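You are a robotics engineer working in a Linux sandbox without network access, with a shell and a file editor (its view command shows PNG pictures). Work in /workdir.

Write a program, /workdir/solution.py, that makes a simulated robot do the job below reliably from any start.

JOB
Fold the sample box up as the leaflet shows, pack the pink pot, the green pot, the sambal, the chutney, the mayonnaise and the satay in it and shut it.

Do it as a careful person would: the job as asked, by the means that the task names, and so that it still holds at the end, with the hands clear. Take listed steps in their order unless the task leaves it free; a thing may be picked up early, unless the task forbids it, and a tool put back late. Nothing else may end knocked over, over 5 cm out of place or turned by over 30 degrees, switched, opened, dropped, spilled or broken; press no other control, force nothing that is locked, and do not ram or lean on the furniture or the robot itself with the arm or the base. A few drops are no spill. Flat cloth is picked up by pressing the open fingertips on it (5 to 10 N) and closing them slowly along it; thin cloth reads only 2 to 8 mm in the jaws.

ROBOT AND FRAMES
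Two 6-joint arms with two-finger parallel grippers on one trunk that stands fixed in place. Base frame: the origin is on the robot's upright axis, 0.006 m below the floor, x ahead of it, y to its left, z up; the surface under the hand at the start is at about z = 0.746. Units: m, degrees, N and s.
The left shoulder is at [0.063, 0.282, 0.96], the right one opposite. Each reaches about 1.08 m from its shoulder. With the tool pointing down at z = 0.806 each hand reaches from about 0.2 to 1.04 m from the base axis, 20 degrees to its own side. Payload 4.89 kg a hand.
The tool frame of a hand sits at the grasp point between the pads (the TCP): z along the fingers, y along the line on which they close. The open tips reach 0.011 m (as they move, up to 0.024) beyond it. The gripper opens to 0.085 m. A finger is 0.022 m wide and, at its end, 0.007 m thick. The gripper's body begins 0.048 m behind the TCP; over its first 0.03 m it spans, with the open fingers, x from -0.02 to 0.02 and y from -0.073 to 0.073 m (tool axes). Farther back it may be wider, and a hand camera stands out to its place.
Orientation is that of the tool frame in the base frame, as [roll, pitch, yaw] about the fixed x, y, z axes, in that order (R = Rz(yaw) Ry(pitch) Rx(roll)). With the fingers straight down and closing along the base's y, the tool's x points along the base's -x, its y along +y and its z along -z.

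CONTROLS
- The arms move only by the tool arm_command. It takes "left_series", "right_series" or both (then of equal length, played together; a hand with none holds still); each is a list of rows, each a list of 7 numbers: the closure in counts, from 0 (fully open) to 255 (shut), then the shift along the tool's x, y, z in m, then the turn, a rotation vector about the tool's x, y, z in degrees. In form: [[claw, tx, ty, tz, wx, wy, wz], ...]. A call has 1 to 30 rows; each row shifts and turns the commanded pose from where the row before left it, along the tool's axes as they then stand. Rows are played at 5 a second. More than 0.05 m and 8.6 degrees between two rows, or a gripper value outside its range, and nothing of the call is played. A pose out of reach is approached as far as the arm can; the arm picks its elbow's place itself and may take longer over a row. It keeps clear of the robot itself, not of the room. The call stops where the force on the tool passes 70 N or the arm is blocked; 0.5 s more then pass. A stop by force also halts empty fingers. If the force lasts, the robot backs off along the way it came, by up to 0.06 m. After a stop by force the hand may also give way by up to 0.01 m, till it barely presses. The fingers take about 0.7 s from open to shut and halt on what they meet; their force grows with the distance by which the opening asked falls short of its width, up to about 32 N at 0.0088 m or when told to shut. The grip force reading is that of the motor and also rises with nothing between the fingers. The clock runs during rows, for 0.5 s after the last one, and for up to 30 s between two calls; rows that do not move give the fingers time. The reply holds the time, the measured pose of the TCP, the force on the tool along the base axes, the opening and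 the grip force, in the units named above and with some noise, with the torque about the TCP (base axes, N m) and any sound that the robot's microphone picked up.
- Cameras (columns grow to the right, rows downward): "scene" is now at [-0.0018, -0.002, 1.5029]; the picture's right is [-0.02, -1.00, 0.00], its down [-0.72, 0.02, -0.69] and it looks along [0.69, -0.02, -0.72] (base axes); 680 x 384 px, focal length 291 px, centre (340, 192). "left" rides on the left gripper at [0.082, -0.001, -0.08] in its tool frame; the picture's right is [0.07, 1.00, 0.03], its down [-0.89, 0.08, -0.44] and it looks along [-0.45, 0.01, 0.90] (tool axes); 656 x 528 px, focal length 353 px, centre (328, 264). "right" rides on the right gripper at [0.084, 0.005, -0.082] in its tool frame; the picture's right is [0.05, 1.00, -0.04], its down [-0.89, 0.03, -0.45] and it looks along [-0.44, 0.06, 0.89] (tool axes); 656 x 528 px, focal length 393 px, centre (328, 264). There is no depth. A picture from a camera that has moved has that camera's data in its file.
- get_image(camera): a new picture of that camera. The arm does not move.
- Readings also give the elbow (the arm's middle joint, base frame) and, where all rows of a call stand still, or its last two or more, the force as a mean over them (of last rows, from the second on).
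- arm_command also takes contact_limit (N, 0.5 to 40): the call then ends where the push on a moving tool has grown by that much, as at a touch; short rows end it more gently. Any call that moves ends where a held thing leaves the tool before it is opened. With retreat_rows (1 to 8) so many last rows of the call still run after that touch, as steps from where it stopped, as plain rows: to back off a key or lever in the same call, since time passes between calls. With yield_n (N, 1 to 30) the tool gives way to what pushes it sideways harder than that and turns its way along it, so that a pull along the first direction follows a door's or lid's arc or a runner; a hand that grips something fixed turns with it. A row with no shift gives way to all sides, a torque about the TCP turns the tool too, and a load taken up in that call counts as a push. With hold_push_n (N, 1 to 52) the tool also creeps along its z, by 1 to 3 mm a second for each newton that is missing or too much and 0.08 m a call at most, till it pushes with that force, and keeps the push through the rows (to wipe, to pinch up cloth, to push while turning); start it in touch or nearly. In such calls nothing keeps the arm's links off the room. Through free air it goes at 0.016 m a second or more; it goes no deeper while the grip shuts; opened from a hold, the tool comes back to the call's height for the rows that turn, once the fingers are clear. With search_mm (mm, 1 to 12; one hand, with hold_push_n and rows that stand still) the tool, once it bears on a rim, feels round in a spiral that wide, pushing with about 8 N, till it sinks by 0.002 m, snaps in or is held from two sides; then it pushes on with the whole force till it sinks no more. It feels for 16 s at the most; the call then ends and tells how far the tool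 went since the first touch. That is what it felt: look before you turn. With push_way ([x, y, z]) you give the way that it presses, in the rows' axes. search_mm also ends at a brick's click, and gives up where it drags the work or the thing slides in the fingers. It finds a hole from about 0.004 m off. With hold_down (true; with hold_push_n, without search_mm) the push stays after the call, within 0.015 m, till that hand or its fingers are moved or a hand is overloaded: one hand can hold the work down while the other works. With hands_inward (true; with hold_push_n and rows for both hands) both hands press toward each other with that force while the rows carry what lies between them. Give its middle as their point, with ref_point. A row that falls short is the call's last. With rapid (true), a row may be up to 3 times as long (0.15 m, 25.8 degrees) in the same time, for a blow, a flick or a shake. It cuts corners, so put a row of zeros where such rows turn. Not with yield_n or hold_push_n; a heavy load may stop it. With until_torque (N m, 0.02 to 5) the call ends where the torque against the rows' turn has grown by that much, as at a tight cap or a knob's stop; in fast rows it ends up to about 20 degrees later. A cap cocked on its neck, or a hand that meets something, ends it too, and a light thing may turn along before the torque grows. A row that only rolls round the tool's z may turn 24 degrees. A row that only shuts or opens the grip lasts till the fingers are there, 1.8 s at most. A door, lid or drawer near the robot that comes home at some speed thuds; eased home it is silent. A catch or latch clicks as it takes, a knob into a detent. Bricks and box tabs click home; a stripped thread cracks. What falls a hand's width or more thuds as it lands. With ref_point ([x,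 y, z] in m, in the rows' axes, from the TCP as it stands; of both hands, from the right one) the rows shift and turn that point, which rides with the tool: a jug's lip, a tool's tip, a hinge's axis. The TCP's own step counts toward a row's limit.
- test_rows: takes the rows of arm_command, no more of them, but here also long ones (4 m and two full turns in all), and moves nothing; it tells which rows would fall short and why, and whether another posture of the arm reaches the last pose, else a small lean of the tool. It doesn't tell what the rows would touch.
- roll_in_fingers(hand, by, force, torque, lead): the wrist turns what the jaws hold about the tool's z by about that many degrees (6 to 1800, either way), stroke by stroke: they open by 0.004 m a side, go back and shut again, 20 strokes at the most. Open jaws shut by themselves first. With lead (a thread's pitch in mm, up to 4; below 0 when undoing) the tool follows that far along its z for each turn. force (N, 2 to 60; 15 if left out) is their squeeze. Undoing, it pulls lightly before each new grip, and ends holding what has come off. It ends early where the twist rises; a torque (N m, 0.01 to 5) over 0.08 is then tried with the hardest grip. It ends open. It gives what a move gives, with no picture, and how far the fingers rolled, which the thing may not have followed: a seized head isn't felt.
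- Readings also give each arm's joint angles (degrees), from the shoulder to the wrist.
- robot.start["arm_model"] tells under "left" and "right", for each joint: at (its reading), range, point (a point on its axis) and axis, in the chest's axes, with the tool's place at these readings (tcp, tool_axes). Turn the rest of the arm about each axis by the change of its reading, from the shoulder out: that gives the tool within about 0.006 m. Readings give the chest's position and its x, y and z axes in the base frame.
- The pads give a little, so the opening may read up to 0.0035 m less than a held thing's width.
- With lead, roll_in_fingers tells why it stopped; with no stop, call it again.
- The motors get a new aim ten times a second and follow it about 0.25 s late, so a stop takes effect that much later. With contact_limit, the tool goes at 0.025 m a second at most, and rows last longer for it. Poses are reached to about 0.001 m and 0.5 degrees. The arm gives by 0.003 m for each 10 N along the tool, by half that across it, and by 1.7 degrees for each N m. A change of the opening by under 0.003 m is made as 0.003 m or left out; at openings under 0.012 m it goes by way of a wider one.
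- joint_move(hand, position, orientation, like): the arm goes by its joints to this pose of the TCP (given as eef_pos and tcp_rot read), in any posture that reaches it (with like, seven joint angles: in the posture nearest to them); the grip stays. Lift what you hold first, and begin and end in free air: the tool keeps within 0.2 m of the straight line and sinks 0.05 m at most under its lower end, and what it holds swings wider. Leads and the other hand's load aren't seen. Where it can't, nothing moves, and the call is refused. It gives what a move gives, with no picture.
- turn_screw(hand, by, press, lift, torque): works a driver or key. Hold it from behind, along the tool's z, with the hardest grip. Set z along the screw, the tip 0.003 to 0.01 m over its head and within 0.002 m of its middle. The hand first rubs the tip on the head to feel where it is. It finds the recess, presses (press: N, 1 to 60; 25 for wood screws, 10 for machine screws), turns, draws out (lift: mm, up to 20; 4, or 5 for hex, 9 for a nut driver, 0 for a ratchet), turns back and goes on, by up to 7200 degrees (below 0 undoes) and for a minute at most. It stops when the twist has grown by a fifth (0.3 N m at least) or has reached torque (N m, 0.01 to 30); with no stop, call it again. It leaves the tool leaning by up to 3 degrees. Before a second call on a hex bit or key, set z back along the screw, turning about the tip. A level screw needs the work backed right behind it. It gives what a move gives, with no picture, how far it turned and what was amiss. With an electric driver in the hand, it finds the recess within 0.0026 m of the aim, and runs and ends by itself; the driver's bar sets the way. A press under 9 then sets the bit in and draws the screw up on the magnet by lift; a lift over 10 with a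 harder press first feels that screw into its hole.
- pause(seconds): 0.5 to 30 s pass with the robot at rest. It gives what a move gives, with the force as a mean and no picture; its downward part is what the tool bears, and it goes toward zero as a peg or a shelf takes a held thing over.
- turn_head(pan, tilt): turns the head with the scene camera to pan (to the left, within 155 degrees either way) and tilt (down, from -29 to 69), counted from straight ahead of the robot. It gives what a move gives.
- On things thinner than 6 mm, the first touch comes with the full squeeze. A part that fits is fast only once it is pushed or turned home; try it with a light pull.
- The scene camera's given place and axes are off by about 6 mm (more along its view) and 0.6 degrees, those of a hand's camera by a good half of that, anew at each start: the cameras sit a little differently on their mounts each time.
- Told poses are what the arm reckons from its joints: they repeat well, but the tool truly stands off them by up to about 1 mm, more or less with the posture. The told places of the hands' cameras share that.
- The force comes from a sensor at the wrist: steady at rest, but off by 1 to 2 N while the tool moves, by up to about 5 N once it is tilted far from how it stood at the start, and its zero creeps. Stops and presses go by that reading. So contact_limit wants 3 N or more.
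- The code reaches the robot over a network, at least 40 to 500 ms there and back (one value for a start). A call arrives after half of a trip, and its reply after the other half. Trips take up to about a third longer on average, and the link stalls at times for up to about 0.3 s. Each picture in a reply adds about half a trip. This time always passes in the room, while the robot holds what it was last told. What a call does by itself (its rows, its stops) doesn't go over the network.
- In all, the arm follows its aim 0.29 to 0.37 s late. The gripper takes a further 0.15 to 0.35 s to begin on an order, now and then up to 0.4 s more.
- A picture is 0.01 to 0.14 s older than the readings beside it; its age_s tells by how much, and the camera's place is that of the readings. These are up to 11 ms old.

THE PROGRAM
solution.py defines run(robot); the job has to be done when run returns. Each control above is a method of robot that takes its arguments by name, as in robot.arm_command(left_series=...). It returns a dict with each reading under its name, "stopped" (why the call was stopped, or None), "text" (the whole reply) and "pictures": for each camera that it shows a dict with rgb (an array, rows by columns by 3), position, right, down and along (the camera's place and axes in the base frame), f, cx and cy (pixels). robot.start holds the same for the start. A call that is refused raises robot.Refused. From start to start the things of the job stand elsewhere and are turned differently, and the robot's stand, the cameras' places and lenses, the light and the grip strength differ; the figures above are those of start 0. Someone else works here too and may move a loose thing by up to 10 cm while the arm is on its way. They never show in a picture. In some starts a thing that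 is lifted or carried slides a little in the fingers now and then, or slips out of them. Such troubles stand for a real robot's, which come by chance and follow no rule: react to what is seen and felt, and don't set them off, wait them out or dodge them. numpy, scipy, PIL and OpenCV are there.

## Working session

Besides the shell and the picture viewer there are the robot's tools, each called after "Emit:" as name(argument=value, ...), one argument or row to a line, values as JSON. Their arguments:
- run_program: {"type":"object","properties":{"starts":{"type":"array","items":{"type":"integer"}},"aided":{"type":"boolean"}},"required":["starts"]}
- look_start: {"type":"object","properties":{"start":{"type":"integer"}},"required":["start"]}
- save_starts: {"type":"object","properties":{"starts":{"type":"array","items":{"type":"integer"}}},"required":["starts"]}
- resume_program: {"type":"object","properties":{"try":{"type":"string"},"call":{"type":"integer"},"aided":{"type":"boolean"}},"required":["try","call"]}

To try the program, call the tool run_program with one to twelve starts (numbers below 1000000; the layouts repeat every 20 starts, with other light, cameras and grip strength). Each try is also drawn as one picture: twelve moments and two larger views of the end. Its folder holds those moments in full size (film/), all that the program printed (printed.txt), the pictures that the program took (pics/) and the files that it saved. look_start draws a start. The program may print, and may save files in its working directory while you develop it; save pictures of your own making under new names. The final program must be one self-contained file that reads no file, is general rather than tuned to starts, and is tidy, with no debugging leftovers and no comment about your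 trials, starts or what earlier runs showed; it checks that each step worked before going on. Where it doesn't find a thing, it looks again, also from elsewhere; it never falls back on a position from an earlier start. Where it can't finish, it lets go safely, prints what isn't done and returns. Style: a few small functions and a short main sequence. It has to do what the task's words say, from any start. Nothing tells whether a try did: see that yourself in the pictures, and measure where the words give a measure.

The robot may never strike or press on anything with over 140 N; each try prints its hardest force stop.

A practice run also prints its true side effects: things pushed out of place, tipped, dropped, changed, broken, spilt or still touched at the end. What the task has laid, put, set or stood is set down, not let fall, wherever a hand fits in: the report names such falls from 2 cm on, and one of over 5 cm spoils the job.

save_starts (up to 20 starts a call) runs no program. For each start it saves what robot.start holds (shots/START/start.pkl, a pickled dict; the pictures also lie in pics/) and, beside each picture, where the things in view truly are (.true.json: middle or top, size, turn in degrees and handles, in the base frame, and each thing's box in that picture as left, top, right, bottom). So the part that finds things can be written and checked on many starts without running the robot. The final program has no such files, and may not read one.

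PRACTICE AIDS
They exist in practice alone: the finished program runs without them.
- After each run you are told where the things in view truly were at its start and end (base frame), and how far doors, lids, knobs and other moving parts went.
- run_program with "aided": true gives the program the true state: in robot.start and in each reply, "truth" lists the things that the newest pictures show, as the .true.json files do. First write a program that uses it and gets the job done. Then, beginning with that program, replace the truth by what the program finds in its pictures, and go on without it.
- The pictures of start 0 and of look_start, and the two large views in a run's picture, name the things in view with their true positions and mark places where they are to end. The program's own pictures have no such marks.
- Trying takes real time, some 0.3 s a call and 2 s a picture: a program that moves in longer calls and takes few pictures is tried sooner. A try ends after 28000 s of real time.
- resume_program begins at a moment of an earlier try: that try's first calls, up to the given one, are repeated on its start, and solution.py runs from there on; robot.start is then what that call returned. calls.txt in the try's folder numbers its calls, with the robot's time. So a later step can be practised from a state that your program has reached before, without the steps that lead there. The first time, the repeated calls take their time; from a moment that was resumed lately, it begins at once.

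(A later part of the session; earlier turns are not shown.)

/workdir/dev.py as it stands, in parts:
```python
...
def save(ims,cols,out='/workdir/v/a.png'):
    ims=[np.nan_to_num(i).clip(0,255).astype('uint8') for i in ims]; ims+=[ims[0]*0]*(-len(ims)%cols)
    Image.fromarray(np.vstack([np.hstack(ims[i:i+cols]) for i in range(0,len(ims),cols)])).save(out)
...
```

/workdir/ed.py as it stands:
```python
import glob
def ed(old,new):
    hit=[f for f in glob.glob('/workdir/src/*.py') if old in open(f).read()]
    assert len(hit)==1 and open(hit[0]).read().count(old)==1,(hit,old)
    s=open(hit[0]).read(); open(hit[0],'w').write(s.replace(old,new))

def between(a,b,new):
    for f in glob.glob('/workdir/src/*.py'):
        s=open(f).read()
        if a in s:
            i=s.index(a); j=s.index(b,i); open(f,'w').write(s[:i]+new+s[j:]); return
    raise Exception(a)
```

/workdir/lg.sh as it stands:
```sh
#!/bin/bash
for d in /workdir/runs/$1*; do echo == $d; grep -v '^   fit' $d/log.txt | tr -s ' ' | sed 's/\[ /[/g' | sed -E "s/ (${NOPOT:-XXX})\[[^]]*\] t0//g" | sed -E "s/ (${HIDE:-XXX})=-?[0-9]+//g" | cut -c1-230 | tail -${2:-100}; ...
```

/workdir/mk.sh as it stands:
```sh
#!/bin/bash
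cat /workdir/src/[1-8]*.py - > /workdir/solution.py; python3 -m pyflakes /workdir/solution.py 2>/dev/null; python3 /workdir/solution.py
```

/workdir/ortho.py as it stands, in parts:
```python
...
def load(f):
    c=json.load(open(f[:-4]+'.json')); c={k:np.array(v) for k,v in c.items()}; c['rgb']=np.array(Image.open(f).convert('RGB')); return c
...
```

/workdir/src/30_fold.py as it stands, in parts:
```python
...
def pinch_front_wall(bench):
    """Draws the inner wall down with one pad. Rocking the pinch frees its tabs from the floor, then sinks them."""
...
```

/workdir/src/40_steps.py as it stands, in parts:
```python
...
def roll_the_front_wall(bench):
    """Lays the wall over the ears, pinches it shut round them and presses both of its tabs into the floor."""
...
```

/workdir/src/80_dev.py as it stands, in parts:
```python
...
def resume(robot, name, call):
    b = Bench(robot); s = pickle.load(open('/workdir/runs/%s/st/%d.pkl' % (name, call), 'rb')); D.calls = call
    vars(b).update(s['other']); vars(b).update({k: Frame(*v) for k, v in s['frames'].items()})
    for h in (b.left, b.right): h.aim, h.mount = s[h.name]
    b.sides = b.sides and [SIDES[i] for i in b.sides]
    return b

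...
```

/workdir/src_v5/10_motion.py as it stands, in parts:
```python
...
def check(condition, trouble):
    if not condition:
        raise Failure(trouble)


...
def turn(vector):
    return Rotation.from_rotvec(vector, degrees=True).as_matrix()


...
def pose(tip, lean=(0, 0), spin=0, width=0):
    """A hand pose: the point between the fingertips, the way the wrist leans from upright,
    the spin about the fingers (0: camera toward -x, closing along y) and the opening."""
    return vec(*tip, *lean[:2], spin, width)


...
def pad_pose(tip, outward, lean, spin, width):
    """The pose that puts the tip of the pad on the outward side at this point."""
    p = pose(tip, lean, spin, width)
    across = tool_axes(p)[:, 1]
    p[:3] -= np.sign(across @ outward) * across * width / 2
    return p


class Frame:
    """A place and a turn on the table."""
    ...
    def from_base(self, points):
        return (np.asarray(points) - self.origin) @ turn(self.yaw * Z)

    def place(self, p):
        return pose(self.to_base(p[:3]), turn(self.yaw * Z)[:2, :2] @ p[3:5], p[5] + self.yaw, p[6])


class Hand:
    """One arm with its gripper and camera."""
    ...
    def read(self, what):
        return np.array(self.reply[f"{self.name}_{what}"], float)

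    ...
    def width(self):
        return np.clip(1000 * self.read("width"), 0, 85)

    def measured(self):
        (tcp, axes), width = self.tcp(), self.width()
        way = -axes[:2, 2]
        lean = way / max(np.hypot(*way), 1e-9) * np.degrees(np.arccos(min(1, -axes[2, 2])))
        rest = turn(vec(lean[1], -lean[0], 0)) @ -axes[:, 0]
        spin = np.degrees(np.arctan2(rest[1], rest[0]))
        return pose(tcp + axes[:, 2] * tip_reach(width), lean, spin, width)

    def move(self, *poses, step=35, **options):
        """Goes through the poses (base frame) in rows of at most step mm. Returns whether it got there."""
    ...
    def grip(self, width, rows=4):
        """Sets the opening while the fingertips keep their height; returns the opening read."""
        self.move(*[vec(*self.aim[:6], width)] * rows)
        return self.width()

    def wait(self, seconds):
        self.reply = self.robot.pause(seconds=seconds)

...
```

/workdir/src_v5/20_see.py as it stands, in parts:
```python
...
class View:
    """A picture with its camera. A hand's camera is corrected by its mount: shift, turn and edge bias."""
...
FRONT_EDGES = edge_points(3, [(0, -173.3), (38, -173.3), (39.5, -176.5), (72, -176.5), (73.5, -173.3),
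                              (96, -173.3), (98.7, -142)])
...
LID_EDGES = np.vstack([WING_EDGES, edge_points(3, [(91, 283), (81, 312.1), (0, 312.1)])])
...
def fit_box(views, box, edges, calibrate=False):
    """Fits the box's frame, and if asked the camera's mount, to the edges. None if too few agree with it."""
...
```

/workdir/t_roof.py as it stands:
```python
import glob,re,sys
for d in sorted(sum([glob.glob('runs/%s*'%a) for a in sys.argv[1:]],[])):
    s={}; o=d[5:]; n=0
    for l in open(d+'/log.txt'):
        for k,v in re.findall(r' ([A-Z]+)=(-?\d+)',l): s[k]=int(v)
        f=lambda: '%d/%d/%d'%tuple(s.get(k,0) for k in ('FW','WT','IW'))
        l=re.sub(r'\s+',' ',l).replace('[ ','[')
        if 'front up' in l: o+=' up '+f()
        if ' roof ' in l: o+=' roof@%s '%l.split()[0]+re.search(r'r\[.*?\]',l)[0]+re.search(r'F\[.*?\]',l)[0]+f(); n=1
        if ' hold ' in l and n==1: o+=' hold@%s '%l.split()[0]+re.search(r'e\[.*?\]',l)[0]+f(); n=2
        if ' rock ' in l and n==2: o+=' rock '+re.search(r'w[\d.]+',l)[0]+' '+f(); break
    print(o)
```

```bash
cd /workdir && ls runs/078_start205 runs/078_start205/pics runs/078_start205/film && sed -n 1,3p runs/078_start205/calls.txt && sed -n 150,260p runs/078_start205/calls.txt | cut -c1-160
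```

```text
runs/078_start205:
calls.txt
film
film.png
pics
printed.txt
solution.py

runs/078_start205/film:
00_0s.png
01_29s.png
02_62s.png
03_104s.png
04_153s.png
05_222s.png
06_350s.png
07_488s.png
08_639s.png
09_751s.png
10_882s.png
11_1010s.png

runs/078_start205/pics:
000_left.json
000_left.png
000_right.json
000_right.png
000_scene.json
000_scene.png
004_scene.json
004_scene.png
012_left.json
012_left.png
015_left.json
015_left.png
018_left.json
018_left.png
020_left.json
020_left.png
023_scene.json
023_scene.png
033_left.json
033_left.png
053_left.json
053_left.png
059_scene.json
059_scene.png
061_left.json
061_left.png
073_left.json
073_left.png
077_right.json
077_right.png
079_right.json
079_right.png
082_right.json
082_right.png
084_right.json
084_right.png
092_left.json
092_left.png
110_left.json
110_left.png
120_left.json
120_left.png
130_left.json
130_left.png
140_left.json
140_left.png
150_right.json
150_right.png
160_right.json
160_right.png
169_right.json
169_right.png
181_right.json
181_right.png
200_left.json
200_left.png
249_right.json
249_right.png
267_left.json
267_left.png
316_right.json
316_right.png
334_left.json
334_left.png
372_right.json
372_right.png
390_left.json
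390_left.png
1 2.5 s arm_command
2 5.2 s arm_command
3 5.5 s get_image
150 431.4 s arm_command
151 434.6 s arm_command
152 437.6 s arm_command
153 439.4 s arm_command
154 441.4 s arm_command
155 444.4 s arm_command
156 447.6 s arm_command
157 450.6 s arm_command
158 452.4 s arm_command
159 454.4 s arm_command
160 458.6 s arm_command
161 458.9 s get_image
162 463.6 s arm_command
163 466.9 s arm_command
164 469.1 s arm_command
165 470.5 s arm_command
166 471.7 s arm_command
167 473.5 s arm_command
168 475.5 s arm_command
169 477.5 s arm_command
170 479.5 s arm_command
171 481.9 s arm_command
172 483.9 s arm_command
173 485.9 s arm_command
174 488.1 s arm_command
175 489.9 s arm_command
176 491.8 s arm_command
177 493.6 s arm_command
178 495.2 s arm_command
179 499.2 s arm_command
180 503.4 s arm_command
181 507.6 s arm_command
182 511.8 s arm_command
183 516.0 s arm_command
184 520.1 s arm_command
185 524.4 s arm_command
186 528.6 s arm_command
187 532.7 s arm_command
188 536.9 s arm_command
189 541.1 s arm_command
190 543.5 s arm_command
191 545.7 s arm_command
192 547.9 s arm_command
193 550.1 s arm_command
194 551.9 s arm_command
195 554.3 s arm_command
196 558.9 s arm_command
197 561.4 s arm_command
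198 565.2 s arm_command
199 569.4 s arm_command
200 572.8 s arm_command
201 575.0 s arm_command
202 576.4 s arm_command
203 577.6 s arm_command
204 582.5 s arm_command
205 582.8 s get_image
206 586.0 s arm_command
207 588.5 s arm_command
208 595.5 s arm_command
209 597.9 s arm_command
210 600.0 s arm_command
211 602.3 s arm_command
212 605.5 s arm_command
213 608.5 s arm_command
214 610.3 s arm_command
215 612.3 s arm_command
216 615.3 s arm_command
217 618.5 s arm_command
218 621.6 s arm_command
219 623.4 s arm_command
220 625.3 s arm_command
221 629.0 s arm_command
222 629.3 s get_image
223 633.9 s arm_command
224 637.2 s arm_command
225 639.4 s arm_command
226 640.8 s arm_command
227 642.0 s arm_command
228 644.6 s arm_command
229 646.6 s arm_command
230 648.6 s arm_command
231 650.6 s arm_command
232 653.0 s arm_command
233 655.0 s arm_command
234 657.0 s arm_command
235 659.2 s arm_command
236 661.6 s arm_command
237 663.4 s arm_command
238 665.2 s arm_command
239 666.7 s arm_command
240 670.8 s arm_command
241 674.9 s arm_command
242 679.1 s arm_command
243 683.4 s arm_command
244 687.6 s arm_command
245 691.8 s arm_command
246 696.1 s arm_command
247 700.3 s arm_command
248 704.5 s arm_command
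249 708.7 s arm_command
250 712.9 s arm_command
251 717.1 s arm_command
252 719.5 s arm_command
253 721.7 s arm_command
254 723.8 s arm_command
255 726.0 s arm_command
256 727.9 s arm_command
257 730.2 s arm_command
258 734.8 s arm_command
259 737.4 s arm_command
260 741.0 s arm_command
```

View /workdir/runs/078_start205/film.png

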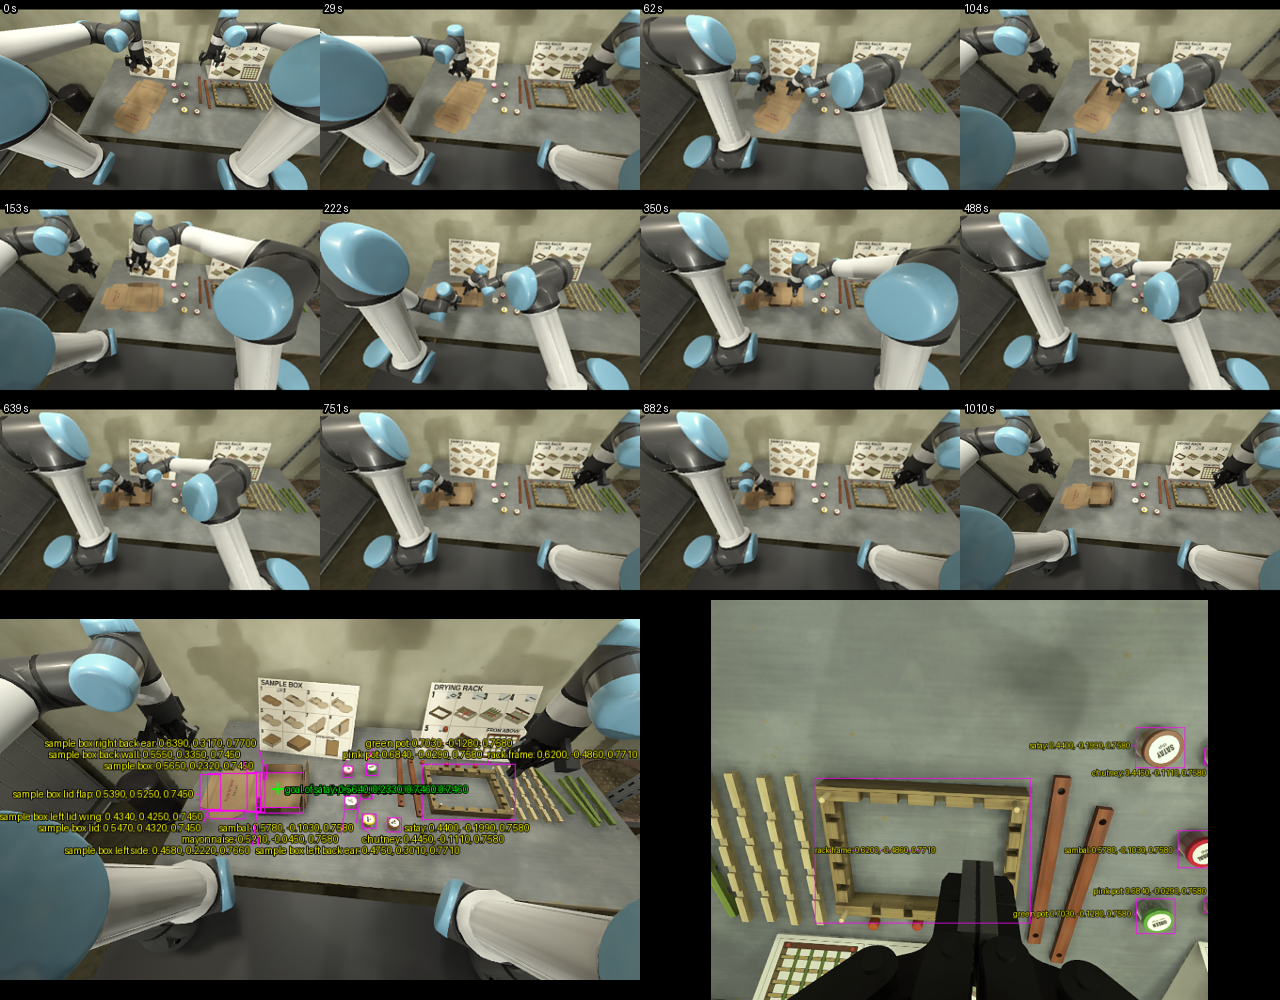

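```bash
cd /workdir && python3 - <<'E'
from PIL import Image
n=['169_right','181_right','200_left','249_right','267_left','316_right']
ims=[Image.open('runs/078_start205/pics/%s.png'%k) for k in n]
W=Image.new('RGB',(656*3,528*2))
for i,m in enumerate(ims): W.paste(m,(656*(i%3),528*(i//3)))
W.save('/tmp/m.png')
E
./mk.sh </dev/null
```

```text
(no output)
```

View /tmp/m.png

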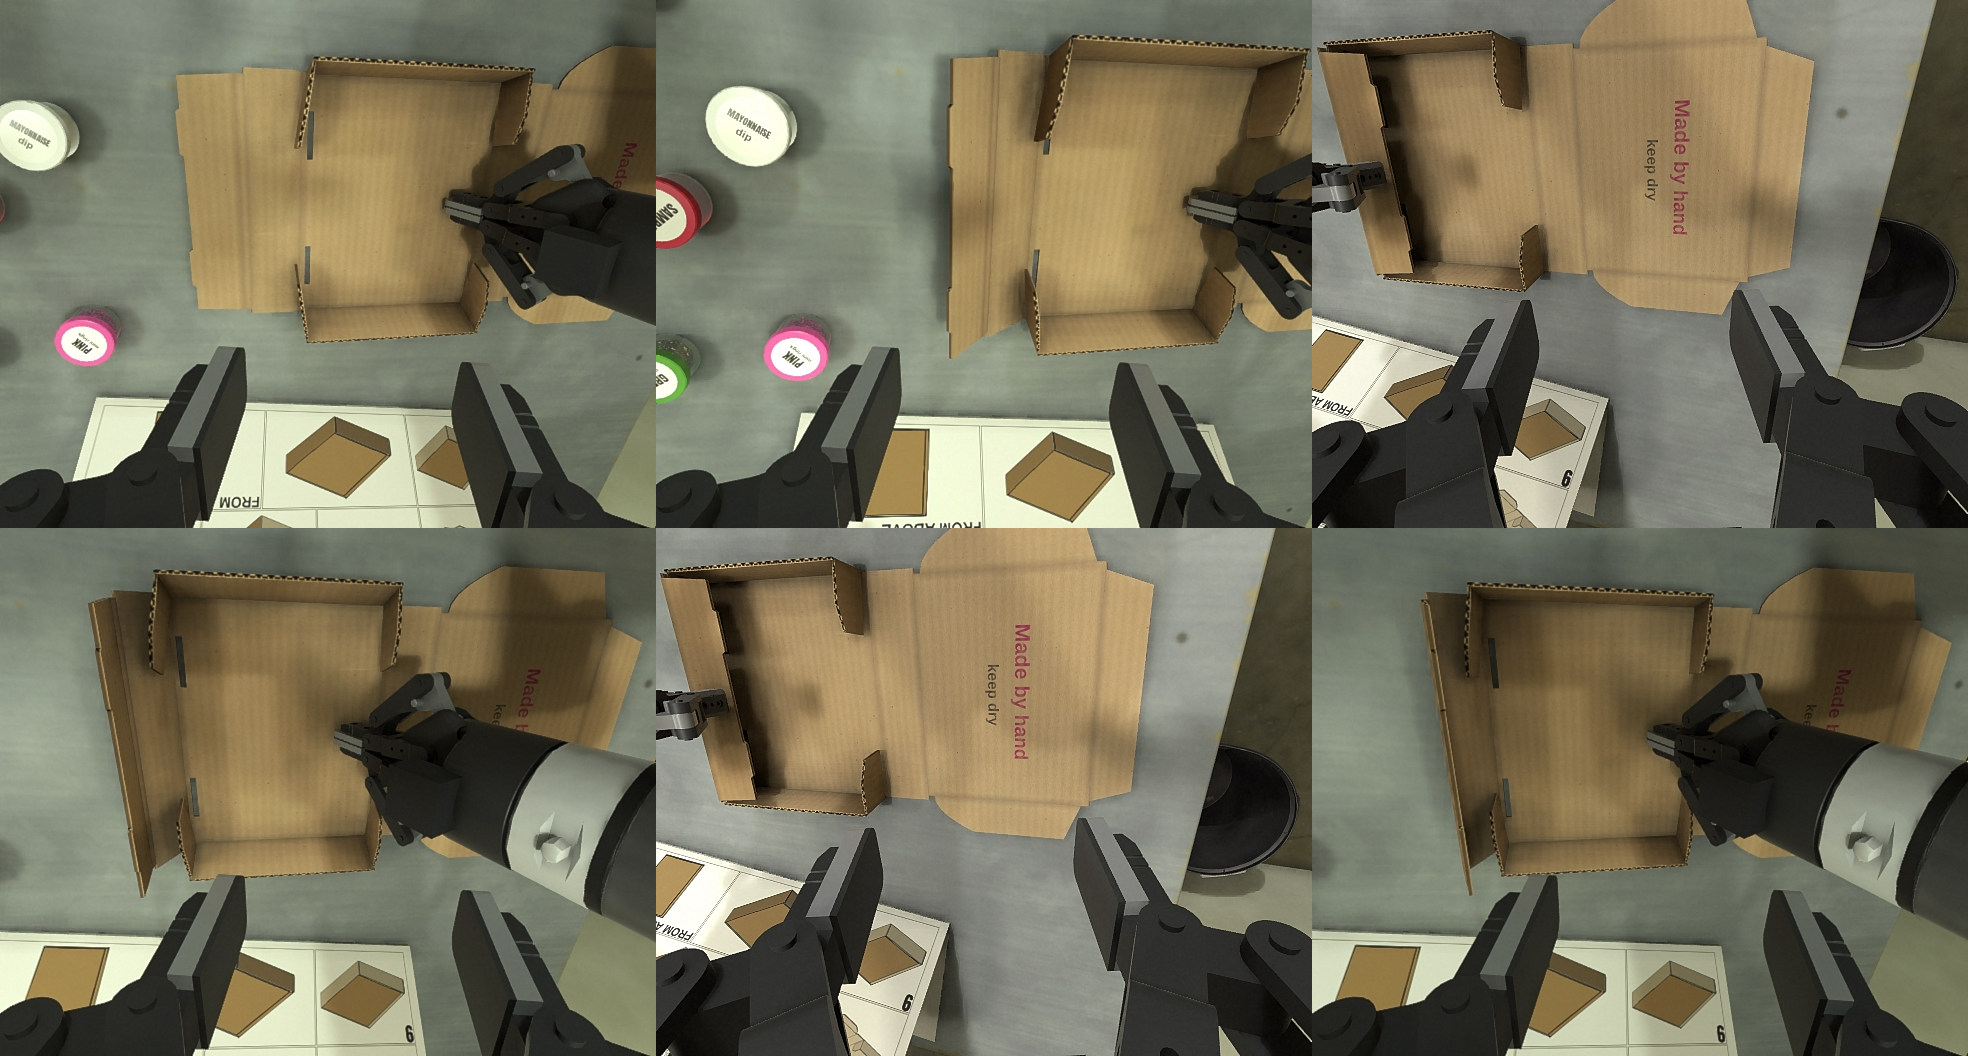

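Emit:
run_program(
  starts=[205],
  aided=true,
)

```text
start 205: the program ran to its end; ended at 1350 s after 513 calls; force stops 0; side effects: none; picture: runs/079_start205/film.png
truly, at the start (base frame, m): sample box middle [0.565, 0.196, 0.745], turned 73.0 degrees; pink pot middle [0.684, -0.029, 0.758], turned -136.0 degrees; sample box inside top [0.563, 0.197, 0.746], turned 73.0 degrees; green pot middle [0.703, -0.128, 0.758], turned -59.0 degrees; sambal middle [0.578, -0.103, 0.758], turned -49.0 degrees; chutney middle [0.445, -0.111, 0.758], turned 6.0 degrees; mayonnaise middle [0.521, -0.045, 0.758], turned 61.0 degrees; satay middle [0.44, -0.199, 0.758], turned -51.0 degrees; top rail middle [0.679, -0.248, 0.749], turned -4.0 degrees; top rail middle [0.638, -0.302, 0.749], turned 0.0 degrees; sample box back wall middle [0.466, 0.226, 0.745], turned to -0.0 degrees (shut 90.0, open 0.0); sample box left side middle [0.528, 0.078, 0.745], turned to 0.0 degrees (shut 90.0, open 0.0); peg cap middle [0.775, -0.353, 0.751], turned 104.0 degrees; sample box left back ear middle [0.43, 0.109, 0.745], turned to 0.0 degrees (shut 90.0, open 0.0); sample box front wall middle [0.663, 0.166, 0.745], turned to -0.0 degrees (shut 90.0, open 0.0); sample box right side middle [0.601, 0.314, 0.745], turned to 0.0 degrees (shut 90.0, open 0.0)
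truly, at the end (base frame, m): sample box inside top [0.575, 0.136, 0.746], turned 4.0 degrees; rack frame middle [0.62, -0.486, 0.771], turned -89.0 degrees; sample box back wall middle [0.568, 0.216, 0.766], turned to 87.2 degrees (shut 90.0, open 0.0); top rail middle [0.638, -0.302, 0.749], turned 0.0 degrees; sample box left lid wing middle [0.478, 0.131, 0.768], turned to 92.4 degrees (shut 90.0, open 0.0); sample box lid middle [0.574, 0.141, 0.784], turned to 95.2 degrees (shut 90.0, open 0.0); sample box left side middle [0.474, 0.126, 0.766], turned to 89.6 degrees (shut 90.0, open 0.0); top rail middle [0.679, -0.248, 0.749], turned -4.0 degrees
truly, parts that move: sample box back wall turns from 90 (shut) to 0 (open) degrees: -0 at the start, -0.1 to 91.2 on the way, 87.2 at the end; sample box left side turns from 90 (shut) to 0 (open) degrees: 0 at the start, 0 to 139.6 on the way, 89.6 at the end; sample box left back ear turns from 90 (shut) to 0 (open) degrees: 0 at the start, -11 to 156 on the way, 89.4 at the end; sample box front wall turns from 90 (shut) to 0 (open) degrees: -0 at the start, -0 to 92.9 on the way, 89.3 at the end; sample box right side turns from 90 (shut) to 0 (open) degrees: 0 at the start, 0 to 139.1 on the way, 89.1 at the end; sample box right lid wing turns from 90 (shut) to 0 (open) degrees: 0 at the start, 0 to 156.1 on the way, 92.4 at the end; sample box right back ear turns from 90 (shut) to 0 (open) degrees: 0 at the start, -9.9 to 152.5 on the way, 89.4 at the end; sample box lid turns from 90 (shut) to 0 (open) degrees: 0 at the start, -0.1 to 95.3 on the way, 95.2 at the end
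The box is folded, packed and shut.
```

```bash
cd /workdir && export NOPOT='pin|gre|sam|chu|may|sat'; ./lg.sh 079_start205 400 | sed -n '/== crease/,/== roll/p'; cat t_rock.py; sed -n 135,166p runs/078_start205/calls.txt | tr '\n' ';'; echo; sed -n 135,196p runs/079_start205/calls.txt | tr '\n' ';'
```

```text
144 == crease_the_front_wall e[-1 0 0]
148 roof r[1 -54 55] w0.0 F[-1 -9 13] e[-1 0 0] FW=93 IW=14 LFE=107 RFE=107 WT=58
152 ratchet l[-103 26 17] w2.9 F[-1 1 1] e[-1 2 1] FW=91 IW=10 LFE=95 LS=92 RFE=109 RS=85 WT=75
157 ratchet l[99 26 17] w2.9 F[-2 -2 0] e[-1 2 1] IW=9 LFE=90 LS=89 RFE=90 RS=92 WT=78
166 hold l[-1 51 7] w0.0 F[-2 -1 41] e[0 0 0]
181 rock 0 r[0 -79 21] w9.2 F[-2 2 -7] e[0 -1 0] TILT1 IW=110 WT=71 stopped in row 4 (right hand): the held thing left the tool; the commanded pose is now the measured one
182 rock 0 r[0 -79 20] w9.2 F[-2 0 5] e[0 -1 0]
183 rock 4 r[0 -79 20] w9.6 F[-2 -3 4] e[0 -1 0] IW=107 WT=73
184 rock 8 r[1 -80 20] w11.2 F[0 -6 5] e[0 0 0] IW=106 WT=75
185 rock 12 r[1 -80 21] w12.4 F[-4 -6 6] e[1 0 0] IW=104 WT=77
190 seat r[0 -75 46] w0.0 F[-6 -4 30] e[1 0 0] IW=89 WT=90 heard: click, click
191 == roll_the_front_wall e[1 0 0] FW=89
import glob,re,sys
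for d in sorted(sum([glob.glob('runs/%s*'%a) for a in sys.argv[1:]],[])):
    s={}; o=d[5:].replace('start',''); n=0
    for l in open(d+'/log.txt'):
        for k,v in re.findall(r' ([A-Z]+)=(-?\d+)',l): s[k]=int(v)
        l=re.sub(r'\s+',' ',l).replace('[ ','[')
        if ' roof ' in l: o+=' roof %d/%d/%d'%tuple(s.get(k,0) for k in ('FW','WT','IW'))
        if ' rock ' in l or ' seat ' in l:
            o+=' | %s w%s F%s %d%s'%(l.split()[2] if 'rock' in l else 'S',re.search(r'w([\d.]+)',l)[1],re.search(r'F\[.* (-?\d+)\] ',l.split(' e[')[0]+' ')[1],s['WT'],'C'*l.count('click'))
        if '== roll' in l: break
    print(o)
135 386.1 s arm_command;136 388.1 s arm_command;137 389.6 s arm_command;138 392.5 s arm_command;139 393.7 s arm_command;140 399.9 s arm_command;141 402.9 s arm_command;142 409.3 s arm_command;143 412.2 s arm_command;144 412.4 s get_image;145 415.0 s arm_command;146 417.7 s arm_command;147 424.7 s arm_command;148 427.0 s arm_command;149 429.2 s arm_command;150 431.4 s arm_command;151 434.6 s arm_command;152 437.6 s arm_command;153 439.4 s arm_command;154 441.4 s arm_command;155 444.4 s arm_command;156 447.6 s arm_command;157 450.6 s arm_command;158 452.4 s arm_command;159 454.4 s arm_command;160 458.6 s arm_command;161 458.9 s get_image;162 463.6 s arm_command;163 466.9 s arm_command;164 469.1 s arm_command;165 470.5 s arm_command;166 471.7 s arm_command;
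135 384.2 s arm_command;136 386.2 s arm_command;137 387.9 s arm_command;138 390.7 s arm_command;139 391.9 s arm_command;140 398.2 s arm_command;141 401.4 s arm_command;142 407.8 s arm_command;143 410.6 s arm_command;144 410.9 s get_image;145 413.5 s arm_command;146 416.1 s arm_command;147 423.1 s arm_command;148 425.4 s arm_command;149 427.6 s arm_command;150 429.8 s arm_command;151 433.0 s arm_command;152 435.9 s arm_command;153 437.7 s arm_command;154 439.6 s arm_command;155 442.8 s arm_command;156 446.0 s arm_command;157 449.0 s arm_command;158 450.8 s arm_command;159 452.8 s arm_command;160 457.1 s arm_command;161 457.4 s get_image;162 461.7 s arm_command;163 465.1 s arm_command;164 467.3 s arm_command;165 468.7 s arm_command;166 469.9 s arm_command;167 471.9 s arm_command;168 473.8 s arm_command;169 475.8 s arm_command;170 477.8 s arm_command;171 480.2 s arm_command;172 482.2 s arm_command;173 484.1 s arm_command;174 486.3 s arm_command;175 488.1 s arm_command;176 490.8 s arm_command;177 492.6 s arm_command;178 493.8 s arm_command;179 496.3 s arm_command;180 498.5 s arm_command;181 502.5 s arm_command;182 504.9 s arm_command;183 507.1 s arm_command;184 509.4 s arm_command;185 511.8 s arm_command;186 513.6 s arm_command;187 515.5 s arm_command;188 517.6 s arm_command;189 519.2 s arm_command;190 523.4 s arm_command;191 525.4 s arm_command;192 527.4 s arm_command;193 532.2 s arm_command;194 534.8 s arm_command;195 538.5 s arm_command;196 538.8 s get_image;
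```

```bash
cd /workdir && cat runs/078_start205/pics/200_left.json | head -c 600; echo; ./mk.sh <<'E'
import json
from PIL import Image
def pic(p):
    j=json.load(open(p+'.json')); j['rgb']=np.array(Image.open(p+'.png').convert('RGB')); return j
def run(robot):
    b=resume(robot,"079_start205",166)
    D.truth=robot.start.get('truth') or []
    REP('start',b.left,b.right)
    b.left.wait(0.5); b.robot.get_image(camera='scene'); REP('scene'); b.robot.get_image(camera='left'); REP('left'); b.robot.get_image(camera='right'); REP('right')
    LOG(b.box.origin,b.box.yaw)
    box=fit_box([View(pic('/workdir/runs/078_start205/pics/200_left'),b.left)],b.box,LID_EDGES)
    LOG(box.origin,box.yaw)
    b.box=box; REP('refit',b.left,b.right)
    print(open('log.txt').read())
E
```

```text
{"position": [0.4919, 0.4869, 1.0944], "right": [-0.0564, 0.9707, -0.2337], "down": [0.9314, 0.1354, 0.3379], "along": [0.3596, -0.1987, -0.9117], "f": 406.0, "cx": 328.0, "cy": 264.0, "age_s": 0.036}
```

Emit:
resume_program(
  try="078_start205",
  call=166,
  aided=true,
)

```text
start 205: the program ran to its end; ended at 475 s after 4 calls; force stops 0; side effects: sample box is still touched; sample box inner is still touched; picture: runs/080_start205/film.png
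truly, at the start (base frame, m): sample box middle [0.565, 0.196, 0.745], turned 73.0 degrees; pink pot middle [0.684, -0.029, 0.758], turned -136.0 degrees; sample box inside top [0.563, 0.197, 0.746], turned 73.0 degrees; green pot middle [0.703, -0.128, 0.758], turned -59.0 degrees; sambal middle [0.578, -0.103, 0.758], turned -49.0 degrees; chutney middle [0.445, -0.111, 0.758], turned 6.0 degrees; mayonnaise middle [0.521, -0.045, 0.758], turned 61.0 degrees; satay middle [0.44, -0.199, 0.758], turned -51.0 degrees; top rail middle [0.679, -0.248, 0.749], turned -4.0 degrees; top rail middle [0.638, -0.302, 0.749], turned 0.0 degrees; sample box back wall middle [0.466, 0.226, 0.745], turned to -0.0 degrees (shut 90.0, open 0.0); sample box left side middle [0.528, 0.078, 0.745], turned to 0.0 degrees (shut 90.0, open 0.0); peg cap middle [0.775, -0.353, 0.751], turned 104.0 degrees; sample box left back ear middle [0.43, 0.109, 0.745], turned to 0.0 degrees (shut 90.0, open 0.0); sample box front wall middle [0.663, 0.166, 0.745], turned to -0.0 degrees (shut 90.0, open 0.0); sample box right side middle [0.601, 0.314, 0.745], turned to 0.0 degrees (shut 90.0, open 0.0)
truly, at the end (base frame, m): sample box middle [0.559, 0.224, 0.745], turned 4.0 degrees; pink pot middle [0.684, -0.029, 0.758], turned -136.0 degrees; sample box inside top [0.559, 0.226, 0.746], turned 4.0 degrees; green pot middle [0.703, -0.128, 0.758], turned -59.0 degrees; sambal middle [0.578, -0.103, 0.758], turned -49.0 degrees; chutney middle [0.445, -0.111, 0.758], turned 6.0 degrees; mayonnaise middle [0.521, -0.045, 0.758], turned 61.0 degrees; sample box inner wall middle [0.564, 0.165, 0.79], turned to 35.6 degrees (shut 90.0, open 0.0); sample box wall top middle [0.565, 0.141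, 0.789], turned to 63.5 degrees (shut 90.0, open 0.0); sample box back wall middle [0.552, 0.327, 0.745], turned to 0.0 degrees (shut 90.0, open 0.0); sample box front wall middle [0.565, 0.141, 0.766], turned to 83.6 degrees (shut 90.0, open 0.0); sample box left back ear middle [0.475, 0.296, 0.769], turned to 92.3 degrees (shut 90.0, open 0.0); sample box right back ear middle [0.633, 0.309, 0.769], turned to 88.7 degrees (shut 90.0, open 0.0); sample box right front ear middle [0.642, 0.151, 0.769], turned to 88.5 degrees (shut 90.0, open 0.0); sample box left side middle [0.456, 0.217, 0.766], turned to 83.8 degrees (shut 90.0, open 0.0); sample box right side middle [0.663, 0.232, 0.766], turned to 83.8 degrees (shut 90.0, open 0.0)
truly, parts that move: sample box back wall turns from 90 (shut) to 0 (open) degrees: -0 at the start, -0.1 to -0 on the way, 0 at the end; sample box left side turns from 90 (shut) to 0 (open) degrees: 0 at the start, 0 to 139.5 on the way, 83.8 at the end; sample box left back ear turns from 90 (shut) to 0 (open) degrees: 0 at the start, -10.8 to 157.2 on the way, 92.3 at the end; sample box front wall turns from 90 (shut) to 0 (open) degrees: -0 at the start, -0 to 91.9 on the way, 83.6 at the end; sample box right side turns from 90 (shut) to 0 (open) degrees: 0 at the start, 0 to 139.9 on the way, 83.8 at the end; sample box right lid wing turns from 90 (shut) to 0 (open) degrees: 0 at the start, 0 to 0 on the way, 0 at the end; sample box right back ear turns from 90 (shut) to 0 (open) degrees: 0 at the start, -11.5 to 152.3 on the way, 88.7 at the end; sample box lid turns from 90 (shut) to 0 (open) degrees: 0 at the start, 0 to 0 on the way, -0 at the end
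166 start l[ 3 48  7] w0.0 F[-1  0 40] r[  2 -52  48] w0.0 F[-1 -1  2]  e[ 2 -2 -1] FW=84 IW=36 LBE=92 LFE=88 RBE=89 RFE=88 WT=64
168 scene   e[ 2 -2 -1] LS=84
169 left   e[ 2 -2 -1] RS=84
170 right   e[ 2 -2 -1]
[556.53, 226.2, 743.01] 4.934555213352099
   fit [559.36, 224.7, 4.35] [0.61, 0.89]
[559.36, 224.7, 743.01] 4.345969704825074
170 refit l[ 0 50  7] w0.0 F[-1  0 40] r[  0 -50  48] w0.0 F[-1 -1  3]  e[ 0 -1  0]
```

```bash
cd /workdir && cat > r205.py <<'E'
def at166(robot):
    b=resume(robot,"079_start205",166)
    D.truth=robot.start.get('truth') or []
    old=b.box; b.box=Frame((559.36, 224.7, 743.01),4.346)
    for h in (b.left,b.right):
        p=pose(old.from_base(h.aim[:3]),turn(-old.yaw*Z)[:2,:2]@h.aim[3:5],h.aim[5]-old.yaw,h.aim[6]); h.aim=b.box.place(p)
    REP('start',b.left,b.right)
    return b
def chatty(b):
    _play=Hand.play
    def play(s,*a,**k):
        _play(s,*a,**k); p=s.aim; y=b.box.from_base(p[:3]); REP(' aim %.0f %.0f z%.0f'%(y[1]-p[6]/2,y[1]+p[6]/2,y[2]),s)
    Hand.play=play
E
cat r205.py - <<'E' | ./mk.sh
def run(robot):
    b=at166(robot); chatty(b)
    try: pinch_front_wall(b)
    except Failure as e: LOG(e)
E
```

```text
(no output)
```

Emit:
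resume_program(
  try="078_start205",
  call=166,
  aided=true,
)

```text
start 205: the program ran to its end; ended at 545 s after 26 calls; force stops 0; side effects: sample box is still touched; sample box inner is still touched; picture: runs/081_start205/film.png
truly, at the start (base frame, m): sample box middle [0.565, 0.196, 0.745], turned 73.0 degrees; pink pot middle [0.684, -0.029, 0.758], turned -136.0 degrees; sample box inside top [0.563, 0.197, 0.746], turned 73.0 degrees; green pot middle [0.703, -0.128, 0.758], turned -59.0 degrees; sambal middle [0.578, -0.103, 0.758], turned -49.0 degrees; chutney middle [0.445, -0.111, 0.758], turned 6.0 degrees; mayonnaise middle [0.521, -0.045, 0.758], turned 61.0 degrees; satay middle [0.44, -0.199, 0.758], turned -51.0 degrees; top rail middle [0.679, -0.248, 0.749], turned -4.0 degrees; top rail middle [0.638, -0.302, 0.749], turned 0.0 degrees; sample box back wall middle [0.466, 0.226, 0.745], turned to -0.0 degrees (shut 90.0, open 0.0); sample box left side middle [0.528, 0.078, 0.745], turned to 0.0 degrees (shut 90.0, open 0.0); peg cap middle [0.775, -0.353, 0.751], turned 104.0 degrees; sample box left back ear middle [0.43, 0.109, 0.745], turned to 0.0 degrees (shut 90.0, open 0.0); sample box front wall middle [0.663, 0.166, 0.745], turned to -0.0 degrees (shut 90.0, open 0.0); sample box right side middle [0.601, 0.314, 0.745], turned to 0.0 degrees (shut 90.0, open 0.0)
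truly, at the end (base frame, m): sample box middle [0.56, 0.225, 0.745], turned 4.0 degrees; pink pot middle [0.684, -0.029, 0.758], turned -136.0 degrees; sample box inside top [0.56, 0.227, 0.746], turned 4.0 degrees; mayonnaise middle [0.521, -0.045, 0.758], turned 61.0 degrees; sample box front wall middle [0.566, 0.139, 0.766], turned to 77.0 degrees (shut 90.0, open 0.0); sample box wall top middle [0.566, 0.135, 0.79], turned to 30.2 degrees (shut 90.0, open 0.0); sample box inner wall middle [0.565, 0.151, 0.809], turned to 25.3 degrees (shut 90.0, open 0.0); sample box back wall middle [0.552, 0.328, 0.745], turned to 0.0 degrees (shut 90.0, open 0.0); sample box right front ear middle [0.647, 0.152, 0.773], turned to 86.5 degrees (shut 90.0, open 0.0); sample box left back ear middle [0.469, 0.296, 0.772], turned to 92.2 degrees (shut 90.0, open 0.0); sample box right back ear middle [0.638, 0.31, 0.772], turned to 88.7 degrees (shut 90.0, open 0.0); sample box left side middle [0.452, 0.217, 0.765], turned to 72.4 degrees (shut 90.0, open 0.0); sample box right side middle [0.667, 0.233, 0.766], turned to 73.8 degrees (shut 90.0, open 0.0); sample box lid middle [0.545, 0.426, 0.745], turned to -0.0 degrees (shut 90.0, open 0.0); sample box left lid wing middle [0.431, 0.42, 0.745], turned to 0.0 degrees (shut 90.0, open 0.0); sample box lid flap middle [0.538, 0.519, 0.745], turned to 0.0 degrees (shut 90.0, open 0.0)
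truly, parts that move: sample box back wall turns from 90 (shut) to 0 (open) degrees: -0 at the start, -0 to -0 on the way, 0 at the end; sample box left side turns from 90 (shut) to 0 (open) degrees: 0 at the start, 0 to 83.8 on the way, 72.4 at the end; sample box left back ear turns from 90 (shut) to 0 (open) degrees: 0 at the start, 0 to 92.3 on the way, 92.2 at the end; sample box front wall turns from 90 (shut) to 0 (open) degrees: -0 at the start, -0 to 100.7 on the way, 77 at the end; sample box right side turns from 90 (shut) to 0 (open) degrees: 0 at the start, 0 to 83.8 on the way, 73.8 at the end; sample box inner wall turns from 90 (shut) to 0 (open) degrees: 35.6 at the start, 4.5 to 50 on the way, 25.3 at the end; sample box wall top turns from 90 (shut) to 0 (open) degrees: 63.5 at the start, -4.4 to 64.7 on the way, 30.2 at the end; sample box right back ear turns from 90 (shut) to 0 (open) degrees: 88.7 at the start, 88.7 to 88.7 on the way, 88.7 at the end
```

```bash
cd /workdir && export NOPOT='pin|gre|sam|chu|may|sat'; ./lg.sh 081; python3 t_roof.py 065 076; python3 t_rock.py 076
```

```text
== /workdir/runs/081_start205
166 start l[0 50 7] w0.0 F[-1 0 40] r[0 -50 48] w0.0 F[-1 -1 2] e[0 -1 0] FW=84 IW=36 LBE=92 LS=84 RBE=89 RFE=88 RS=84 WT=64
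167 aim -65 -50 z49 r[-1 -55 49] w15.1 F[-1 3 3] e[0 -1 0] FW=80 IW=37
168 aim -85 -50 z49 r[-1 -66 50] w35.5 F[0 -1 5] e[0 -1 0] FW=63 RFE=84 WT=65
169 aim -105 -50 z49 r[-1 -76 48] w55.6 F[0 -1 3] e[0 -1 0] FW=50 IW=28 RFE=81 WT=50
170 aim -125 -50 z49 r[-1 -85 47] w75.6 F[0 0 0] e[0 -1 0] IW=24 WT=37
171 aim -125 -51 z32 r[0 -86 31] w75.6 F[0 0 1] e[0 -1 0]
172 aim -105 -51 z32 r[-1 -76 30] w54.4 F[0 -1 -1] e[0 -1 0] FW=61 LS=81 RFE=83 RS=82
173 aim -86 -51 z32 r[-1 -67 30] w35.5 F[-1 -3 -1] e[0 -1 0] FW=87 IW=22 RFE=89 WT=33
174 aim -85 -54 z18 r[0 -70 29] w34.8 F[-4 -11 24] e[0 -1 0] FW=91 IW=24 RFE=94 WT=24
175 aim -84 -57 z14 r[0 -71 28] w33.1 F[-6 -13 30] e[1 0 0] IW=45 RFE=90 WT=6
176 aim -84 -64 z16 r[0 -73 28] w33.1 F[-5 -7 27] e[1 0 0] FW=89 IW=46
177 aim -83 -68 z21 r[0 -74 28] w32.9 F[-3 -4 15] e[1 0 0] FW=87 IW=49 RFE=89
178 aim -83 -73 z23 r[0 -76 28] w32.9 F[-1 -3 11] e[1 0 0] FW=84
179 aim -79 -79 z23 r[0 -78 28] w32.4 F[-1 -4 10] e[1 0 0] FW=82 IW=50 WT=8
179 rock 0 r[0 -78 28] w32.4 F[-1 -4 10] e[1 0 0]
180 aim -79 -79 z23 r[0 -78 29] w32.4 F[-2 -5 12] e[1 0 0] FW=79 RFE=87 WT=5
180 rock -6 r[0 -78 29] w32.4 F[-2 -5 12] e[1 0 0]
181 aim -79 -79 z23 r[0 -78 28] w32.4 F[-1 -4 11] e[1 0 0] FW=82 WT=7
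181 rock 0 r[0 -78 28] w32.4 F[-1 -4 11] e[1 0 0]
182 aim -79 -79 z23 r[0 -78 29] w32.4 F[-1 -4 12] e[1 0 0] FW=79 IW=48 WT=5
182 rock -6 r[0 -78 29] w32.4 F[-1 -4 12] e[1 0 0]
183 aim -79 -79 z23 r[0 -78 28] w32.4 F[-1 -5 10] e[1 0 0] FW=82 WT=8
183 rock 0 r[0 -78 28] w32.4 F[-1 -5 10] e[1 0 0]
184 aim -79 -79 z23 r[0 -78 29] w32.4 F[-1 -4 13] e[1 0 0] FW=79 WT=5
184 rock -6 r[0 -78 29] w32.4 F[-1 -4 13] e[1 0 0]
185 aim -79 -79 z23 r[0 -78 28] w32.4 F[0 -4 10] e[1 0 0] FW=82 WT=8
185 rock 0 r[0 -78 28] w32.4 F[0 -4 10] e[1 0 0]
186 aim -79 -79 z23 r[0 -78 29] w32.4 F[-1 -4 12] e[1 0 0] FW=79 IW=46 WT=5
186 rock -6 r[0 -78 29] w32.4 F[-1 -4 12] e[1 0 0]
187 aim -79 -79 z23 r[0 -80 24] w2.9 F[0 -10 4] e[1 0 0] FW=91 IW=8 RFE=95 RS=81 WT=-4
187 rock 0 r[0 -80 24] w2.9 F[0 -10 4] e[1 0 0]
188 aim -79 -79 z16 r[0 -80 24] w2.9 F[-3 -11 18] e[1 0 0]
188 rock 0 r[0 -80 24] w2.9 F[-3 -11 18] e[1 0 0]
189 aim -80 -80 z16 r[0 -79 24] w2.9 F[-3 -9 18] e[1 0 0] FW=94 LS=79 RFE=120 WT=-3
189 rock 4 r[0 -79 24] w2.9 F[-3 -9 18] e[1 0 0]
190 aim -80 -80 z16 r[0 -78 24] w2.9 F[-2 -5 17] e[1 0 0] FW=98 IW=6 LS=75 RFE=145 RS=79 WT=-2
190 rock 8 r[0 -78 24] w2.9 F[-2 -5 17] e[1 0 0]
191 aim -81 -81 z16 r[0 -77 23] w2.9 F[0 -2 17] e[1 0 0] FW=101 LS=73 RFE=148 RS=74 WT=-0
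191 rock 12 r[0 -77 23] w2.9 F[0 -2 17] e[1 0 0]
192 aim -109 -53 z16 r[-1 -79 16] w55.9 F[2 0 1] e[1 0 0] FW=77 IW=25 RFE=86 WT=30
the front wall is not rolled over the ears
065_start100 up 2/52/14 roof@146 r[0 -49 53]F[-1 0 8]76/84/11 hold@164 e[0 0 0]73/92/9 rock w12.7 89/72/100
065_start102 up 2/51/15 roof@146 r[0 -50 50]F[0 0 7]69/91/12 hold@164 e[0 -1 0]64/98/11 rock w15.6 5/139/-1
065_start103 up 0/20/-1 roof@146 r[1 -53 52]F[-3 -5 7]92/66/12 hold@164 e[-1 -2 -1]91/76/8 rock w9.2 91/71/109
065_start104 up 14/50/14 roof@146 r[-1 -51 53]F[-1 1 8]82/77/11 hold@164 e[1 0 0]80/86/8 rock w9.2 90/70/110
065_start106 up 13/52/14 roof@146 r[0 -49 52]F[-1 0 7]79/81/11 hold@164 e[-2 -1 0]77/90/9 rock w9.2 90/71/109
065_start107 up 16/48/14 roof@146 r[1 -50 52]F[-1 0 5]82/78/11 hold@164 e[2 0 0]82/84/9 rock w9.5 90/81/100
065_start108 up 11/50/14 roof@147 r[1 -50 52]F[-1 1 6]77/85/10 hold@165 e[0 -1 -1]73/94/9 rock w9.6 90/80/100
065_start134 up 22/15/-1 roof@146 r[2 -54 54]F[-3 -12 12]94/55/15 hold@164 e[-2 -1 0]91/72/8 rock w9.2 90/71/109
076_start102 up 2/51/14 roof@147 r[2 -54 52]F[-1 -11 10]92/65/12 hold@165 e[0 0 0]91/78/7 rock w9.1 91/70/110
076_start113 up 33/8/-1 roof@162 r[-1 -50 52]F[-1 -4 7]93/66/10 hold@180 e[0 -1 0]91/76/8 rock w17.5 88/88/75
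076_start121 up 4/51/14 roof@147 r[0 -56 53]F[-3 -13 10]93/61/12 hold@165 e[0 -1 -1]89/77/7 rock w9.2 89/72/109
076_start122 up 3/54/14 roof@147 r[-1 -53 54]F[-1 -12 10]92/61/14 hold@165 e[0 0 0]91/76/7 rock w17.8 88/90/72
076_start129 up 20/15/0 roof@148 r[0 -53 53]F[0 -7 8]92/67/9 hold@166 e[0 -1 0]89/77/8 rock w9.2 89/71/110
076_start130 up 16/51/15 roof@147 r[0 -54 53]F[-2 -9 9]93/61/12 hold@165 e[-1 0 0]89/75/8 rock w9.2 89/75/105
076_start131 up 14/50/14 roof@147 r[1 -53 54]F[-1 -10 10]93/61/12 hold@165 e[0 0 0]91/76/7 rock w17.8 88/87/76
076_start135 up 32/12/-1 roof@147 r[2 -51 52]F[0 -4 7]92/68/9 hold@165 e[-1 -1 0]91/76/8 rock w9.7 91/79/102
076_102 roof 92/65/12 | 0 w9.1 F0 70 | 0 w9.1 F8 70 | 4 w9.7 F4 72 | 8 w10.4 F8 75 | 12 w11.6 F10 78 | S w0.0 F28 90CC
076_113 roof 93/66/10 | 0 w17.5 F-5 88 | -6 w10.8 F-11 70 | 0 w9.1 F-8 70 | 0 w9.1 F2 70 | 4 w10.1 F2 70 | 8 w10.8 F3 72 | 12 w12.5 F5 73 | S w0.0 F25 89CC
076_121 roof 93/61/12 | 0 w9.2 F-8 72 | 0 w9.2 F1 72 | 4 w10.0 F1 75 | 8 w11.2 F3 79 | 12 w12.4 F4 83CC | S w0.0 F26 89
076_122 roof 92/61/14 | 0 w17.8 F-5 90 | -6 w14.3 F-6 76 | 0 w14.0 F-4 76 | -6 w11.2 F-8 68 | 0 w10.5 F-4 70 | -6 w11.2 F-8 65 | 0 w9.1 F-5 71 | 0 w9.1 F5 71 | 4 w10.5 F6 76 | 8 w11.5 F4 81CC | 12 w13.3 F6 87 | S w0.0 F27 93
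076_129 roof 92/67/9 | 0 w9.2 F-4 71 | 0 w9.2 F8 71 | 4 w10.0 F8 74 | 8 w11.5 F7 79 | 12 w13.2 F7 79CC | S w0.0 F32 91
076_130 roof 93/61/12 | 0 w9.2 F-6 75 | 0 w9.7 F2 75 | 4 w10.0 F2 77 | 8 w10.8 F6 79CC | 12 w12.4 F8 84 | S w0.0 F27 90
076_131 roof 93/61/12 | 0 w17.8 F-6 87 | -6 w12.9 F-6 72 | 0 w12.3 F-5 72 | -6 w11.2 F-9 66 | 0 w9.1 F-8 71 | 0 w9.1 F1 71 | 4 w10.1 F2 74 | 8 w11.5 F2 80CC | 12 w13.6 F4 84 | S w0.0 F30 93
076_135 roof 92/68/9 | 0 w9.7 F0 79 | 0 w9.7 F12 79 | 4 w10.1 F12 79CC | 8 w11.2 F9 81 | 12 w12.2 F9 82 | S w0.0 F28 92
```

```bash
cd /workdir && python3 - <<'E'
from ed import ed, between
between('def pinch_front_wall','def seat_front_wall','''def pinch_front_wall(bench):
    """Draws the inner wall down with one pad; the other is tilted clear of it while they open.
    Rocking the pinch frees the wall's tabs from the floor, then sinks them."""
    def astride(outer, inner, height, lean=0):
        hand.move(*[bench.box.place(pad_pose((0, inner, height), Y, lean * Y, 0, inner - outer))] * 3, step=4)

    def rock(lean, height, rows):
        hand.move(*[bench.box.place(pose((0, -79 - max(0, lean / 6), height), lean * Y))] * rows, step=4)
        REP("rock %d" % lean, hand)  #DEV
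        return hand.width()

    hand = bench.right
    for outer in (-50, -65, -85, -105, -125):
        astride(outer, -50, 49, 9)
    for outer in (-125, -105, -86):
        astride(outer, -51, 32)
    for pads in (-85, -54, 18), (-84, -57, 14), (-84, -64, 16), (-83, -68, 21), (-83, -73, 23):
        astride(*pads)
    for lean in (0, -6) * 6:
        thickness = rock(lean, 23, 15)
        if thickness < 9.9:
            break
    for lean in (0, 4, 8, 12):
        rock(lean, 16, 6)
    hand.grip(56)
    check(4 < thickness < 12, "the front wall is not rolled over the ears")


''')
E
cat >> r205.py <<'E'
import json
from PIL import Image
def pic(p):
    j=json.load(open(p+'.json')); j['rgb']=np.array(Image.open(p+'.png').convert('RGB')); return j
def at144(robot):
    b=resume(robot,"079_start205",144)
    D.truth=robot.start.get('truth') or []
    b.box=fit_box([View(pic('/workdir/runs/078_start205/pics/169_right'),b.right)],b.box,np.vstack([FRONT_EDGES, LID_EDGES]))
    b.right.aim=b.right.measured()
    b.left.aim[:2]=b.left.measured()[:2]+(0,-3)
    REP('start',b.left,b.right)
    return b
E
cat r205.py - <<'E' | ./mk.sh
def run(robot):
    b=at144(robot); chatty(b)
    try: roll_the_front_wall(b)
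    except Failure as e: LOG(e)
E
```

```text
(no output)
```

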